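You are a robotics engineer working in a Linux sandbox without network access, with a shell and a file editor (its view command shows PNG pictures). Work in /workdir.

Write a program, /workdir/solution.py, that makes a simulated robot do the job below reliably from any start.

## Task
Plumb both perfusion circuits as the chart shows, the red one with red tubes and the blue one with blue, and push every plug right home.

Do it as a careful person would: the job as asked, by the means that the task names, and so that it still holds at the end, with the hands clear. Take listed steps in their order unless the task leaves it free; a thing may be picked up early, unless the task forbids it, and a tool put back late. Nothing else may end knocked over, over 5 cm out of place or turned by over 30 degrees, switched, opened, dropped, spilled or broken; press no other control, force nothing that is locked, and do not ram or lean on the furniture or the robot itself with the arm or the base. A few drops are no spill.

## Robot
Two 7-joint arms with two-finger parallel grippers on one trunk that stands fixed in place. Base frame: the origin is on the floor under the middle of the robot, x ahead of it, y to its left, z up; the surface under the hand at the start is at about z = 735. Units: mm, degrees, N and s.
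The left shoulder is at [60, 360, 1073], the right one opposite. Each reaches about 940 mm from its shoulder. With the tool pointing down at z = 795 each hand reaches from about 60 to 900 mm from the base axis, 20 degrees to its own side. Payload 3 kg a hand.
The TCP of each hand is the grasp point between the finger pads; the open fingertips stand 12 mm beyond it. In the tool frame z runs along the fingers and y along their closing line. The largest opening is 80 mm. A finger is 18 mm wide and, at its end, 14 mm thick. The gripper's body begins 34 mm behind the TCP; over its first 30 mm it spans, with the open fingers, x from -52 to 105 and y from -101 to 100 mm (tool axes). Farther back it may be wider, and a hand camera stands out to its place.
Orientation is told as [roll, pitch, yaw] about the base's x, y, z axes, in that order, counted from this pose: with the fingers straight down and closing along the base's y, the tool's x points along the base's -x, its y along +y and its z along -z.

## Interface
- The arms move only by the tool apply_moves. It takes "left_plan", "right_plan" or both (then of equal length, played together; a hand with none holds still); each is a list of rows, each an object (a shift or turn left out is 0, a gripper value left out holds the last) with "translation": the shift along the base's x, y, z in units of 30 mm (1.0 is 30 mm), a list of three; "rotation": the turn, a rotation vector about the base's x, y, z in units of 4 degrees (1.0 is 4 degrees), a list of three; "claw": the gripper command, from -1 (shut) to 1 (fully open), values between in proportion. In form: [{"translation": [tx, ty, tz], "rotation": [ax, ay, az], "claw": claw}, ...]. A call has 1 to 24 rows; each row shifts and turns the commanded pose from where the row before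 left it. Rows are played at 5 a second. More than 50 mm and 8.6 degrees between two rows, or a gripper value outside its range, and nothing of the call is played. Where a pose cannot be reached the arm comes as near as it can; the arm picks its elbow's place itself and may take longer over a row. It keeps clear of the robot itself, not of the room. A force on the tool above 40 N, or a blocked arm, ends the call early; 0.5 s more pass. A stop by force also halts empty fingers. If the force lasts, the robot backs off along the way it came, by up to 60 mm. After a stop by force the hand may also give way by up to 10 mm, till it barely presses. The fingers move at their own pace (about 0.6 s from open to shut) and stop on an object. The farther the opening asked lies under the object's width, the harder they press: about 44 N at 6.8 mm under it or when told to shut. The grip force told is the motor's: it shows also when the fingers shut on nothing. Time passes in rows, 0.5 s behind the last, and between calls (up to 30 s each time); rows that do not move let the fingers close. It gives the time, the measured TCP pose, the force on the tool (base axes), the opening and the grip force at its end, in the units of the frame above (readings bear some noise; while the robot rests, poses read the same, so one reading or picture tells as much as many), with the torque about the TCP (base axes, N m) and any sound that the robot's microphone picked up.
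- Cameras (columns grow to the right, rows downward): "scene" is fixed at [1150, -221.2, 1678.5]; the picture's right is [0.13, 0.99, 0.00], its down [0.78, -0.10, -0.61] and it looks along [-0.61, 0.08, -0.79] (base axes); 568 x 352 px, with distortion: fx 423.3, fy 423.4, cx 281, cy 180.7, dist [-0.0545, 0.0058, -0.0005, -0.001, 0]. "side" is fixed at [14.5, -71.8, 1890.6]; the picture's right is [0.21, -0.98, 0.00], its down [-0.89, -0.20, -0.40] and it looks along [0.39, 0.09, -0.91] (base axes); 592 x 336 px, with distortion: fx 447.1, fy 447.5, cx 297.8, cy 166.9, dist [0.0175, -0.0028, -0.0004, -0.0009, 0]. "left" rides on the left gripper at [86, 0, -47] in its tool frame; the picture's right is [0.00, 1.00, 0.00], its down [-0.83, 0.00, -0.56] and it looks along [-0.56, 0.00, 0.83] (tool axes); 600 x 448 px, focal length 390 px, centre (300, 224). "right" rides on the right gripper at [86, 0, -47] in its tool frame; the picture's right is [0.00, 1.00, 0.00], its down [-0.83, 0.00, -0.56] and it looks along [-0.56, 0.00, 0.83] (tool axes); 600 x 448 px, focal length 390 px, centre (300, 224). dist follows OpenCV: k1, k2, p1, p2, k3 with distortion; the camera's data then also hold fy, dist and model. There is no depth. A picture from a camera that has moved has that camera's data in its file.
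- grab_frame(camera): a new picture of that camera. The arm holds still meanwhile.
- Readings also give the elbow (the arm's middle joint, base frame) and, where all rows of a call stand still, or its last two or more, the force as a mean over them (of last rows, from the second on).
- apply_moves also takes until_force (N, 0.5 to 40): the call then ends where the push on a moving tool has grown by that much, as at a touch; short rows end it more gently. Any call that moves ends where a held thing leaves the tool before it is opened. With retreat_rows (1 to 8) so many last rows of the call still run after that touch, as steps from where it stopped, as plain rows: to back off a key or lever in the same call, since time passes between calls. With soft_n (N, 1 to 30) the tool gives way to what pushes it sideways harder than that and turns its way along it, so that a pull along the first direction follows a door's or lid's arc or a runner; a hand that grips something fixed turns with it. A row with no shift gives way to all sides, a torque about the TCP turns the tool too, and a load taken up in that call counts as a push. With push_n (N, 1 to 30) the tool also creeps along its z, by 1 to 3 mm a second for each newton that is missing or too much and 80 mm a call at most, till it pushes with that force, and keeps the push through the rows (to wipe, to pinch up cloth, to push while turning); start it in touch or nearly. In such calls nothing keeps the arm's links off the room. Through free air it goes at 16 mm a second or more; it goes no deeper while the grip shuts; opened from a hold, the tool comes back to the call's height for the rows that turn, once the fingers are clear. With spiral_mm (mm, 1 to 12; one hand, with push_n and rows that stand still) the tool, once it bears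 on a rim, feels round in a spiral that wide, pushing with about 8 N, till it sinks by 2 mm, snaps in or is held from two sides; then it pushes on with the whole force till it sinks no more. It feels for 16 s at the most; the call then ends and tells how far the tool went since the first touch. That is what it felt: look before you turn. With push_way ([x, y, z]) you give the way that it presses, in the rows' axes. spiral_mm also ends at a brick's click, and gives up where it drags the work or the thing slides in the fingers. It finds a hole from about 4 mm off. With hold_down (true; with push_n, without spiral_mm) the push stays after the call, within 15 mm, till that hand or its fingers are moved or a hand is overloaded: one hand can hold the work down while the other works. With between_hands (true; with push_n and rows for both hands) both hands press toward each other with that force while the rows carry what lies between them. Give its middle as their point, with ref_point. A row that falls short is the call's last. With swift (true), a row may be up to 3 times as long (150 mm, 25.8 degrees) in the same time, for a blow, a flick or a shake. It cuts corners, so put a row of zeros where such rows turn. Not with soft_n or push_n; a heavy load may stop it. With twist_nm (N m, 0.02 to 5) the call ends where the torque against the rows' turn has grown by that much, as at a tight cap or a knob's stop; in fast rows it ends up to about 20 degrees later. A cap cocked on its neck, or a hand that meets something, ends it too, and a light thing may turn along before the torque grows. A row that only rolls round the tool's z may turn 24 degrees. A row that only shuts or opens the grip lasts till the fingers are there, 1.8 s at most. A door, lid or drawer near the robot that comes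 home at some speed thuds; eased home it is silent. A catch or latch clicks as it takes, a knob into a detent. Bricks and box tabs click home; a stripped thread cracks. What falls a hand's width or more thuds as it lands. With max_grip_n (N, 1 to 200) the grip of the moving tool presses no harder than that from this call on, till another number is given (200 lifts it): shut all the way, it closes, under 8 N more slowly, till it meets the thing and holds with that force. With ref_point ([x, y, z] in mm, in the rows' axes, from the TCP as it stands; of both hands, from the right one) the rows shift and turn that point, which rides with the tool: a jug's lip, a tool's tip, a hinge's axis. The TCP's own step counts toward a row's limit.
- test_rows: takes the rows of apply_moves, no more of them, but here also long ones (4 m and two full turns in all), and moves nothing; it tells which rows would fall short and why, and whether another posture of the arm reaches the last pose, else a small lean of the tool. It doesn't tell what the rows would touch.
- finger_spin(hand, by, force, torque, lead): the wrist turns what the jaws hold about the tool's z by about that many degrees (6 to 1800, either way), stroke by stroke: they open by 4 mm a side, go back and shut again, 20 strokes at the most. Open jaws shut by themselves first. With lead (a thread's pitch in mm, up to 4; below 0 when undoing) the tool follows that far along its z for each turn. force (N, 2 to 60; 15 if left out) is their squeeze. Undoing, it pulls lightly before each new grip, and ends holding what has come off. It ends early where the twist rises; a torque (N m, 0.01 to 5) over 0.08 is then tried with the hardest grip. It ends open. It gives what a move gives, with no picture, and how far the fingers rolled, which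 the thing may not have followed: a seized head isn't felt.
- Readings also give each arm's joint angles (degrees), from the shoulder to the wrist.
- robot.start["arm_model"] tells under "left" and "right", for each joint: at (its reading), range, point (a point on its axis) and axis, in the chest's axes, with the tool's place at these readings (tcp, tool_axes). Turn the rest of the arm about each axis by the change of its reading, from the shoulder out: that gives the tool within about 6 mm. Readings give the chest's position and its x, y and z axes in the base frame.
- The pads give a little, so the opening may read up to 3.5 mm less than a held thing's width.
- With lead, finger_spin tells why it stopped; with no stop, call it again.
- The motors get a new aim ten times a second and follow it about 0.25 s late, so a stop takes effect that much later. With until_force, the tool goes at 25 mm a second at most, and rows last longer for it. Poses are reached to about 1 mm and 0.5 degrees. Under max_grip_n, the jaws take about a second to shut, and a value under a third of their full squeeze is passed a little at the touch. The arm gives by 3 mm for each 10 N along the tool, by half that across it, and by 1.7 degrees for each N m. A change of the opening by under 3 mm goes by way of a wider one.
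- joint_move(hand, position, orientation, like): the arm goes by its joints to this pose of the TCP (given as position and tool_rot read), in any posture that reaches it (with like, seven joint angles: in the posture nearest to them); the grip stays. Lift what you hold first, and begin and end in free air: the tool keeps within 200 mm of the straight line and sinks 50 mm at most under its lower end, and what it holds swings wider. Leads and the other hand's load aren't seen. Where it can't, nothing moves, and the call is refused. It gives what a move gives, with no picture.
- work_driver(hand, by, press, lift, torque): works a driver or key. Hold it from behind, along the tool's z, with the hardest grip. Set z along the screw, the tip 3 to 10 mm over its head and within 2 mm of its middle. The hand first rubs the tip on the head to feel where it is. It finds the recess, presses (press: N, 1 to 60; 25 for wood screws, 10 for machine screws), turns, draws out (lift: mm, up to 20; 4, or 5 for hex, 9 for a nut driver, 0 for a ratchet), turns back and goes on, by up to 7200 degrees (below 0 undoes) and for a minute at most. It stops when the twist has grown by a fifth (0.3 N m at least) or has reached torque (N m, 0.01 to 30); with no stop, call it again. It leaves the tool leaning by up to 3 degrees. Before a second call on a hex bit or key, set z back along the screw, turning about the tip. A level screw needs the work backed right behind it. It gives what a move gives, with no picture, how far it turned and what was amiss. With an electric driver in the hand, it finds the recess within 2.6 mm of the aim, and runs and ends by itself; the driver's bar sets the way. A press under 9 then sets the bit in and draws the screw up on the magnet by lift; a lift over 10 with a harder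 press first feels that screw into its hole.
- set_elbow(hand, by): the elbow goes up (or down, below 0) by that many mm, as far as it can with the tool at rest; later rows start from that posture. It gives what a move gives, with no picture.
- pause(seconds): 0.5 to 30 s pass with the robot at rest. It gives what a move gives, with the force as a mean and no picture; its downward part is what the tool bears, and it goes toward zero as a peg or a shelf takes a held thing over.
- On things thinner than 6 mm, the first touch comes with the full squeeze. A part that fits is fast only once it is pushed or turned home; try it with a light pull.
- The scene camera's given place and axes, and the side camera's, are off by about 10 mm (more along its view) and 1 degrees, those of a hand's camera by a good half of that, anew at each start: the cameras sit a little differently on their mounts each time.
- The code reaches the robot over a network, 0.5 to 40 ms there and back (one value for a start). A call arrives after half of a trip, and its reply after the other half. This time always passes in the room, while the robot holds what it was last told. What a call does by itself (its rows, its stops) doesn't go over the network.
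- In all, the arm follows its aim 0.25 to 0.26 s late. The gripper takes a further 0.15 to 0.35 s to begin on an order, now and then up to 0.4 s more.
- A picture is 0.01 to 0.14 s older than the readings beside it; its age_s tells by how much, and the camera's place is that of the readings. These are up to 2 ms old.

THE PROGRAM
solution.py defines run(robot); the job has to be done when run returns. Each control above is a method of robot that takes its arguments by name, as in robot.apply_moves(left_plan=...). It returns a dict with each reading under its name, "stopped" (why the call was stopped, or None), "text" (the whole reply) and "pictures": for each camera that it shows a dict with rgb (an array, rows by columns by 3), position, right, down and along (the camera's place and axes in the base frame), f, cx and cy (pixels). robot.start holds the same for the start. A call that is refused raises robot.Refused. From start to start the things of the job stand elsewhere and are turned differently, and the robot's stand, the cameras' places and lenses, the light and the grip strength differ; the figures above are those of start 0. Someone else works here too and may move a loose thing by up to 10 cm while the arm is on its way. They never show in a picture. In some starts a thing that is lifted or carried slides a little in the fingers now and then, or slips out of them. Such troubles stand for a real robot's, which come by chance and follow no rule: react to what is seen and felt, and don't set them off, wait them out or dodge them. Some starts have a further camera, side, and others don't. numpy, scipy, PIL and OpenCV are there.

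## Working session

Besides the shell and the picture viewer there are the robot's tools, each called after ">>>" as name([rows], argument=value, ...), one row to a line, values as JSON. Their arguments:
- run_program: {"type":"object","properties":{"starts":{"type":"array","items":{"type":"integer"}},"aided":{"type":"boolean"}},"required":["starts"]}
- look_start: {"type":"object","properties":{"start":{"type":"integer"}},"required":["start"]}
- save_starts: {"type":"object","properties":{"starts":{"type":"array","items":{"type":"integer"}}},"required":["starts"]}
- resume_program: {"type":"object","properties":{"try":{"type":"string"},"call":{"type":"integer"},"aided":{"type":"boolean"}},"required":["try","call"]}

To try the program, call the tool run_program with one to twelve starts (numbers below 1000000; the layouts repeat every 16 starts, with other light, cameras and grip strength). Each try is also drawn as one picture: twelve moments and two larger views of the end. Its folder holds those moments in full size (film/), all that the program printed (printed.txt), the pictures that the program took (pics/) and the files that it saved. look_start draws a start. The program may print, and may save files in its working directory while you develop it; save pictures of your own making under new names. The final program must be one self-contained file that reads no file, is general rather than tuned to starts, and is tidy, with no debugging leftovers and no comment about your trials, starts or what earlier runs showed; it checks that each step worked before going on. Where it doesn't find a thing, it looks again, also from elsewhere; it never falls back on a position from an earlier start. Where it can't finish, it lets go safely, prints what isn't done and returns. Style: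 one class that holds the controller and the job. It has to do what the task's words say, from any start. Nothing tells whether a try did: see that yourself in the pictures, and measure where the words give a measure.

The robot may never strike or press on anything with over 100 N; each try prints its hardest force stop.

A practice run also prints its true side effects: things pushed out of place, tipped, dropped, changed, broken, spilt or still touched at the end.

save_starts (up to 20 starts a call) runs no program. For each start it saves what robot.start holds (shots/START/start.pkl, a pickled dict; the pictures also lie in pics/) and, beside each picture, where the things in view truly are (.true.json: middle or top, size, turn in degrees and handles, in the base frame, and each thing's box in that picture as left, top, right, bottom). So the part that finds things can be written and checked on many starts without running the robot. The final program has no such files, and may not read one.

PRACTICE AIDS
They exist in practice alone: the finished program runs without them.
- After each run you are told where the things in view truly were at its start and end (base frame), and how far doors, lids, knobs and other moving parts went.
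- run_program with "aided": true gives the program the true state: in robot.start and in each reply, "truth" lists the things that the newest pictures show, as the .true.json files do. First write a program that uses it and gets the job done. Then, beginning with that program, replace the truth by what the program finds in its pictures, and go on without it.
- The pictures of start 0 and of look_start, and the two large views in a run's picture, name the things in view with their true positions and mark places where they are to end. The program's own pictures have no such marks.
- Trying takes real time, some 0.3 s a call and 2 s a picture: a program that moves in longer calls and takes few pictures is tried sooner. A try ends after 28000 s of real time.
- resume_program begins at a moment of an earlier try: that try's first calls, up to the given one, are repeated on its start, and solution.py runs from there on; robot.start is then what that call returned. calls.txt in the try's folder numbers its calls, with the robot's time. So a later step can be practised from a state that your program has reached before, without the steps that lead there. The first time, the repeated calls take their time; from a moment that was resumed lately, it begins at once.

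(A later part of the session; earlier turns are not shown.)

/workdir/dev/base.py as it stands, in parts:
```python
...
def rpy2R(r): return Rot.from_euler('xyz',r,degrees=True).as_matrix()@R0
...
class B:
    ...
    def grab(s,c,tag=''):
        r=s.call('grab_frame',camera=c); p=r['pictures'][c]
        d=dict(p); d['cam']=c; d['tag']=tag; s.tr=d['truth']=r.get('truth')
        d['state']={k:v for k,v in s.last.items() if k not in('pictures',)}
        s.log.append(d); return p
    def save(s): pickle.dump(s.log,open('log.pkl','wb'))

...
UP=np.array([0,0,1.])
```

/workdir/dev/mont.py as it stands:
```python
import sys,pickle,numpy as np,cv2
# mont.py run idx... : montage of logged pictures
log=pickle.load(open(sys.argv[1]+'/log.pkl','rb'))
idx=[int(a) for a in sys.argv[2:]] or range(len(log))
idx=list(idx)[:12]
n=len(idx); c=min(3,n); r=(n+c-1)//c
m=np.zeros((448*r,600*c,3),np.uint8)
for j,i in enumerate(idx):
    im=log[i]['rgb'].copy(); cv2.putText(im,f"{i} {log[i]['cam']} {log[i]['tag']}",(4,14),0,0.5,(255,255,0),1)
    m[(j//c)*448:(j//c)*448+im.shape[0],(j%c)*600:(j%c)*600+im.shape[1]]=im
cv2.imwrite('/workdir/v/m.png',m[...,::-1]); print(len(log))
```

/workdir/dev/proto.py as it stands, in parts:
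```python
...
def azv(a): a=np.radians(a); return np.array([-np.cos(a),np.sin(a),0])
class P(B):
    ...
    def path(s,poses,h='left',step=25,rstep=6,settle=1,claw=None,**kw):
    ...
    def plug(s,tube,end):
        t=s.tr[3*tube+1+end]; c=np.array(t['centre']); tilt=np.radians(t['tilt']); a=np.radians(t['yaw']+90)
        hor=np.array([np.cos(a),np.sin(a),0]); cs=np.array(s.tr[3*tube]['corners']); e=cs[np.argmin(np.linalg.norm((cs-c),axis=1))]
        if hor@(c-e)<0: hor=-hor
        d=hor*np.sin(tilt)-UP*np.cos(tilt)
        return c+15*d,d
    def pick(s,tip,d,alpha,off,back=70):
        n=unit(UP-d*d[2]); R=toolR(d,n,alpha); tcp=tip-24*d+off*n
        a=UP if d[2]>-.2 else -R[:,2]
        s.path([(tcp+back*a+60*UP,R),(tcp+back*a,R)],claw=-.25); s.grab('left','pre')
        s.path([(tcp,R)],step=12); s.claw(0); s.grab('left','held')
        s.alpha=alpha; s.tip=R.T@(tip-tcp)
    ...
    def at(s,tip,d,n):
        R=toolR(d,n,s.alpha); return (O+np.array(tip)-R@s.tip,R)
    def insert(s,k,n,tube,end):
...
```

View /workdir/v/m.png

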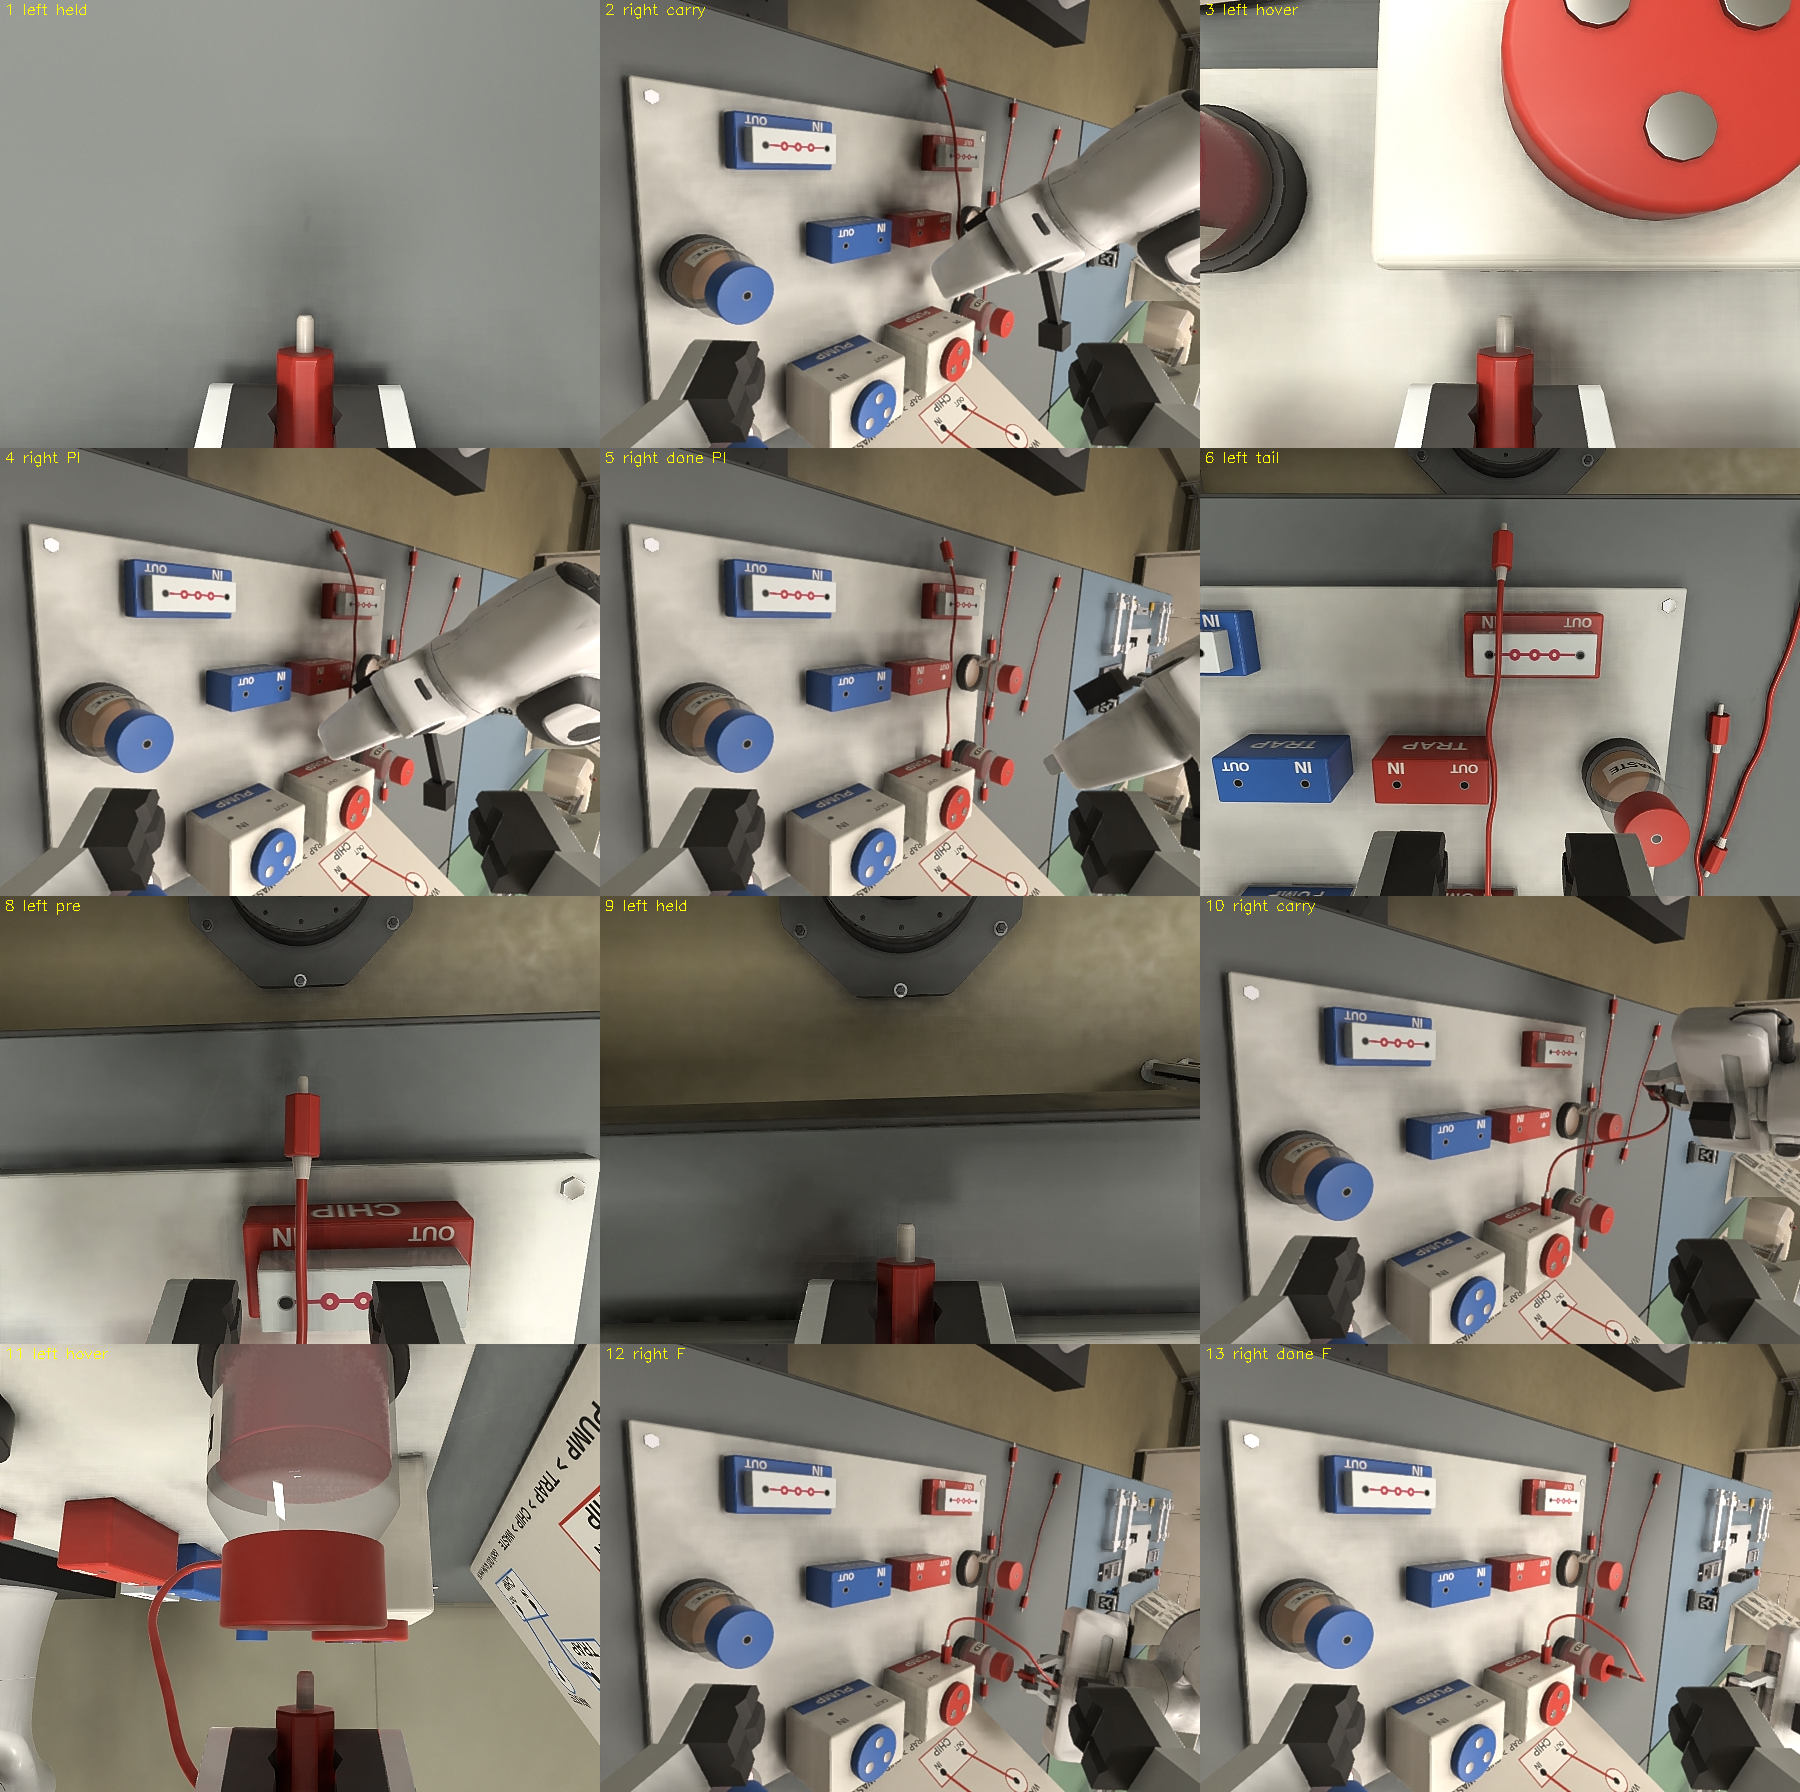

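```bash
cd /workdir; cat >> dev/proto.py <<'EOF'
dn=lambda az,t:(azv(az)*np.sin(np.radians(t))-UP*np.cos(np.radians(t)),azv(az)*np.cos(np.radians(t))+UP*np.sin(np.radians(t)))
EOF
cat dev/base.py dev/proto.py > solution.py; cat >> solution.py <<'EOF'
def run(robot):
    b=P(robot); b.grab('right')
    b.path([(np.array([600,260,1000.]),rpy2R([0,0,-120]))],step=40,rstep=8)
    tip,d=b.plug(3,1); b.pick(tip,d,50,10)
    p,R=b.cmd['left']
    b.path([(p+[-40,0,130],R),(p+[-60,0,230],R),b.at((0,41,970),X,UP),b.at((-10,41,830),X,UP),b.at((55,41,800),X,UP)])
    b.insert('PO',UP,3,1)
    b.path([(O+[-100,100,1000],rpy2R([0,0,-90])),(O+[-100,100,980],rpy2R([0,20,0]))],step=40,rstep=8); b.grab('left','tail')
    tip,d=b.plug(3,0); print(tip-O,d); b.pick(tip,d,45,6)
    b.path([b.at((-165,41,810),*dn(0,55)),b.at((-100,35,830),*dn(0,25))]); b.grab('right','carry')
    b.path([b.at((-31,30,820),*dn(-10,0))])
    b.insert('TI',azv(-10),3,0)
    b.path([(np.array([420,200,1000.]),rpy2R([0,20,0]))],step=40,rstep=8); b.grab('left','after')
    tip,d=b.plug(1,0); b.pick(tip,d,45,10)
    p,R=b.cmd['left']
    b.path([(p+[40,0,130],R),(p+[60,0,250],R)])
    t=azv(70); Q=Rot.from_rotvec(np.radians(25)*np.cross(UP,t)).as_matrix()
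    b.path([b.at((-70,120,930),Q@-UP,Q@azv(-25))]); b.grab('right','hang'); print(b.tr[3:6])
    b.path([b.at((-50,100,850),Q@-UP,Q@azv(-25))]); b.grab('right','land'); print(b.tr[3:6])
    b.path([b.at((-31,74,815),-UP,azv(-20))])
    b.insert('TO',azv(-20),1,0)
    b.path([(np.array([470,120,1000.]),rpy2R([0,25,0]))],step=40,rstep=8); b.grab('left','after')
    b.grab('scene');b.grab('side')
    b.save()
EOF
```

```text
(no output)
```

>>> resume_program(try="007_start0", call=40, aided=true)

```text
start 0: the program ran to its end; ended at 149 s after 61 calls; force stops 1, the hardest at 40 N; side effects: none; picture: runs/008_start0/film.png
truly, at the start (base frame, mm): red tube middle [598.0, 164.0, 739.0]; red plug middle [468.0, 158.0, 741.0], turned -88.0 degrees; red plug middle [729.0, 173.0, 741.0], turned -86.0 degrees; red tube middle [458.0, 194.0, 739.0]; red plug middle [328.0, 205.0, 741.0], turned -91.0 degrees; red plug middle [586.0, 169.0, 741.0], turned -104.0 degrees; red tube middle [551.0, 248.0, 739.0]; red plug middle [420.0, 254.0, 741.0], turned -97.0 degrees; red plug middle [680.0, 260.0, 741.0], turned -79.0 degrees; red tube middle [474.0, 347.0, 739.0]; red plug middle [353.0, 398.0, 741.0], turned -113.0 degrees; red plug middle [595.0, 297.0, 741.0], turned -113.0 degrees; blue tube middle [448.0, -388.0, 739.0]; blue plug middle [318.0, -384.0, 741.0], turned -87.0 degrees; blue plug middle [578.0, -406.0, 741.0], turned -100.0 degrees; blue tube middle [552.0, -399.0, 739.0]
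truly, at the end (base frame, mm): red tube middle [598.0, 162.0, 739.0]; red plug middle [467.0, 158.0, 741.0], turned -88.0 degrees; red plug middle [729.0, 172.0, 741.0], turned -84.0 degrees; red tube middle [537.0, 45.0, 814.0]; red plug middle [495.0, -26.0, 792.0], turned -70.0 degrees; red plug middle [573.0, 144.0, 746.0], turned -3.0 degrees; red tube middle [585.0, 35.0, 841.0]; red plug middle [635.0, 85.0, 830.0], turned 171.0 degrees; red plug middle [603.0, -11.0, 785.0], turned -90.0 degrees; red tube middle [537.0, -2.0, 826.0]; red plug middle [495.0, -70.0, 792.0], turned -80.0 degrees; red plug middle [583.0, 88.0, 757.0], turned 5.0 degrees; blue tube middle [448.0, -388.0, 739.0]; blue plug middle [318.0, -384.0, 741.0], turned -87.0 degrees; blue plug middle [578.0, -406.0, 741.0], turned -100.0 degrees; blue tube middle [552.0, -399.0, 739.0]
ot_top_z': [925.0, 958.0]}, {'name': 'red plug', 'centre': [504.0, 145.0, 811.0], 'size': [13.0, 13.0, 30.0], 'yaw': 18.0, 'tilt': 14, 'foot_top_z': [794.0, 827.0]}]
    ['stops so far: 1, the hardest at 40 N']
left 136.3 err [ 0.7 -1.3 -1.2] F [0.2, 0.9, 0.4] w 11.2 [-63 -50 125 139  61  -9  53] 
[{'name': 'red tube', 'centre': [494.0, 86.0, 858.0], 'corners': [[504.0, 135.0, 771.0], [504.0, 135.0, 771.0], [473.0, 13.0, 880.0], [473.0, 13.0, 880.0]], 'top_z': 903.0}, {'name': 'red plug', 'centre': [475.0, 4.0, 861.0], 'size': [13.0, 13.0, 30.0], 'yaw': -65.0, 'tilt': 25, 'foot_top_z': [845.0, 878.0]}, {'name': 'red plug', 'centre': [503.0, 137.0, 750.0], 'size': [13.0, 13.0, 30.0], 'yaw': 28.0, 'tilt': 8, 'foot_top_z': [734.0, 766.0]}]
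    ['stops so far: 1, the hardest at 40 N']
left 138.1 err [-0.4  0.   0.3] F [1.2, 0.2, -0.7] w 11.2 [-58 -71 115 127  46  21  55] 
    ['stops so far: 1, the hardest at 40 N']
left 139.1 err [-0.1 -0.9 -0.3] F [-0.1, 0.1, -0.5] w 11.2 [-59 -72 117 126  46  20  56] 
{'name': 'red plug', 'centre': [496.0, -27.0, 811.0], 'size': [13.0, 13.0, 30.0], 'yaw': -70.0, 'tilt': 1, 'foot_top_z': [796.0, 826.0]}
tip [ 9.86685194  0.         25.32037105]
    ['stops so far: 1, the hardest at 40 N']
left 140.1 err [-0.8  0.7  0.6] F [0.0, 0.3, 0.1] w 11.2 [-60 -72 118 126  47  19  56] 
['time: 143.4', 'the left tool went since the first touch: [-0.3, -0.1, -6.1]', 'heard: snap', 'stops so far: 1, the hardest at 40 N', 'stopped in row 3 (left hand): it sank and bears again, or is held from two sides; the commanded pose is now the measured one'] stopped in row 3 (left hand): it sank and bears again, or is held from two sides; the commanded pose is now the measured one [-0.4, 0.5, 1.7]
depth [-0.2  0.2 -7.6]
claw 26.2 [1.0, 0.0, 0.3]
    ['stops so far: 1, the hardest at 40 N']
left 146.5 err [ 0.9 -0.2  0.8] F [-0.2, -0.3, -1.1] w 26.2 [-44 -68 101 132  39  32  57] 
[{'name': 'red tube', 'centre': [537.0, 45.0, 814.0], 'corners': [[570.0, 128.0, 760.0], [570.0, 128.0, 760.0], [495.0, -26.0, 818.0], [495.0, -26.0, 813.0]], 'top_z': 843.0}, {'name': 'red plug', 'centre': [495.0, -26.0, 792.0], 'size': [13.0, 13.0, 30.0], 'yaw': -70.0, 'tilt': 0, 'foot_top_z': [777.0, 807.0]}, {'name': 'red plug', 'centre': [573.0, 144.0, 746.0], 'size': [13.0, 13.0, 30.0], 'yaw': -3.0, 'tilt': 48, 'foot_top_z': [730.0, 762.0]}]
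    ['stops so far: 1, the hardest at 40 N']
left 149.3 err [0.3 0.3 0.6] F [0.8, 0.3, 0.3] w 26.2 [-82 -21 103 119  28  83   8]
```

```bash
cd /workdir; R=$(ls -d runs/* | tail -1); python3 dev/mont.py $R 5 6 9 10 11 12 13 16 17 19 20 21; grep -v "^\[{\|^\['time" $R/printed.txt | cut -c1-200
```

```text
24
left 57.7 err [-0.3 -0.6 -1. ] F [0.6, 0.0, -0.4] w 26.0 [ -10    5   20  124   -2   51 -108] 
left 62.2 err [ 0.6 -0.7  0. ] F [-0.2, 0.2, 0.2] w 29.6 [ -26   33   25  146  -12  -33 -200] 
left 63.2 err [ 1.4 -0.9 57.6] F [-0.6, 0.5, 0.3] w 29.6 [ -30   37   31  146   -5  -33 -209] 
claw 0.0 [-0.2, -0.1, 0.2]
left 72.7 err [ 2.1 -1.5 57.3] F [0.9, 0.9, 0.0] w 0.0 [-103  -36  140  118  -53    8  -81] 
left 73.6 err [ 1.9 -0.6 56.5] F [-0.6, 0.4, 0.0] w 0.0 [-106  -39  142  115  -52    6  -81] 
{'name': 'red plug', 'centre': [595.0, 297.0, 741.0], 'size': [13.0, 13.0, 30.0], 'yaw': -113.0, 'tilt': 90, 'foot_top_z': [735.0, 748.0]}
tip [-43.26866935   0.         105.21229487]
left 75.2 err [ 1.3 -1.  57.6] F [0.0, 0.2, 0.8] w 0.0 [-106  -24  144  118  -47   16  -94] 
depth [78.9 -2.1 57.9]
claw 26.2 [0.1, 0.5, -1.3]
left 90.8 err [-0.7  1.5  0.3] F [1.2, 0.6, 0.3] w 26.2 [-103  -17  139  110  -28   29 -118] 
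left 97.1 err [-0.6 -0.5 -1.4] F [0.9, 0.2, 0.6] w 26.2 [-95 -13 133 119  23  70  27] 
[-186.8075728   504.16096693  741.        ] [-9.20504853e-01  3.90731128e-01 -6.12323400e-17]
left 101.9 err [-1.   0.4 -1.7] F [0.0, 0.7, 0.0] w 29.9 [-121  -27  127  145    6   62  -27] 
left 103.9 err [ 0.3 -1.   2.8] F [-2.5, 0.4, 22.2] w 29.9 [-129  -38  138  141   15   56  -31] 
claw 11.7 [1.2, 2.6, 21.1]
    ['stops so far: 1, the hardest at 40 N', 'stopped in row 2 (left hand): the force on the tool passed its limit at 40 N (the readings are from after the stop); the commanded pose is now the measure
left 106.0 err [ -68.3  453.1 -104.2] F [1.3, 0.2, 0.7] w 11.7 [-128  -38  138  142   16   55  -30] stopped in row 2 (left hand): the force on the tool passed its limit at 40 N (the readings are from 
    ['stops so far: 1, the hardest at 40 N']
left 110.7 err [-1.4 -2.   0.1] F [-0.6, -0.4, 0.4] w 11.7 [-63 -63 119 125  35  12  54] 
    ['stops so far: 1, the hardest at 40 N']
left 111.7 err [-1.1 -0.3  0.3] F [-1.0, 0.1, 0.0] w 11.7 [-65 -65 122 124  36  10  55] 
{'name': 'red plug', 'centre': [497.0, -70.0, 812.0], 'size': [13.0, 13.0, 30.0], 'yaw': -80.0, 'tilt': 1, 'foot_top_z': [796.0, 827.0]}
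tip [10.93135761  0.         23.65035823]
    ['stops so far: 1, the hardest at 40 N']
left 112.7 err [-0.9 -0.3 -0.7] F [-0.1, 0.2, -0.2] w 11.7 [-65 -66 123 124  36  10  56] 
depth [ 0.2  0.1 -7.5]
claw 25.5 [-0.4, -0.6, -0.1]
    ['stops so far: 1, the hardest at 40 N']
left 119.4 err [-0.  -0.5  1.3] F [0.7, -0.2, -0.1] w 25.5 [-47 -60 105 131  32  22  55] 
    ['stops so far: 1, the hardest at 40 N']
left 122.0 err [ 0.5 -0.5  0. ] F [-1.0, 0.5, 0.2] w 25.5 [-35 -17  54 138  20  73   6] 
    ['stops so far: 1, the hardest at 40 N']
left 124.5 err [ 0.3  0.3 -0.8] F [0.2, 0.2, -0.4] w 29.7 [-31  26  50 142  -5  64  26] 
    ['stops so far: 1, the hardest at 40 N']
left 126.5 err [ 1.1 -0.5  1.4] F [0.4, 0.2, 1.2] w 29.7 [-24  37  40 139 -12  57  29] 
claw 11.2 [0.1, -0.4, 0.7]
    ['stops so far: 1, the hardest at 40 N']
left 130.6 err [-0.6  2.1  0.8] F [0.0, -0.3, -0.1] w 11.2 [-39   4  57 127  10  94  15] 
    ['stops so far: 1, the hardest at 40 N']
left 134.8 err [ 1.  -0.5 -0.4] F [0.5, -0.3, -0.2] w 11.2 [-43 -50 104 148  59   2  52] 
    ['stops so far: 1, the hardest at 40 N']
left 136.3 err [ 0.7 -1.3 -1.2] F [0.2, 0.9, 0.4] w 11.2 [-63 -50 125 139  61  -9  53] 
    ['stops so far: 1, the hardest at 40 N']
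left 138.1 err [-0.4  0.   0.3] F [1.2, 0.2, -0.7] w 11.2 [-58 -71 115 127  46  21  55] 
    ['stops so far: 1, the hardest at 40 N']
left 139.1 err [-0.1 -0.9 -0.3] F [-0.1, 0.1, -0.5] w 11.2 [-59 -72 117 126  46  20  56] 
{'name': 'red plug', 'centre': [496.0, -27.0, 811.0], 'size': [13.0, 13.0, 30.0], 'yaw': -70.0, 'tilt': 1, 'foot_top_z': [796.0, 826.0]}
tip [ 9.86685194  0.         25.32037105]
    ['stops so far: 1, the hardest at 40 N']
left 140.1 err [-0.8  0.7  0.6] F [0.0, 0.3, 0.1] w 11.2 [-60 -72 118 126  47  19  56] 
depth [-0.2  0.2 -7.6]
claw 26.2 [1.0, 0.0, 0.3]
    ['stops so far: 1, the hardest at 40 N']
left 146.5 err [ 0.9 -0.2  0.8] F [-0.2, -0.3, -1.1] w 26.2 [-44 -68 101 132  39  32  57] 
    ['stops so far: 1, the hardest at 40 N']
left 149.3 err [0.3 0.3 0.6] F [0.8, 0.3, 0.3] w 26.2 [-82 -21 103 119  28  83   8] 
```

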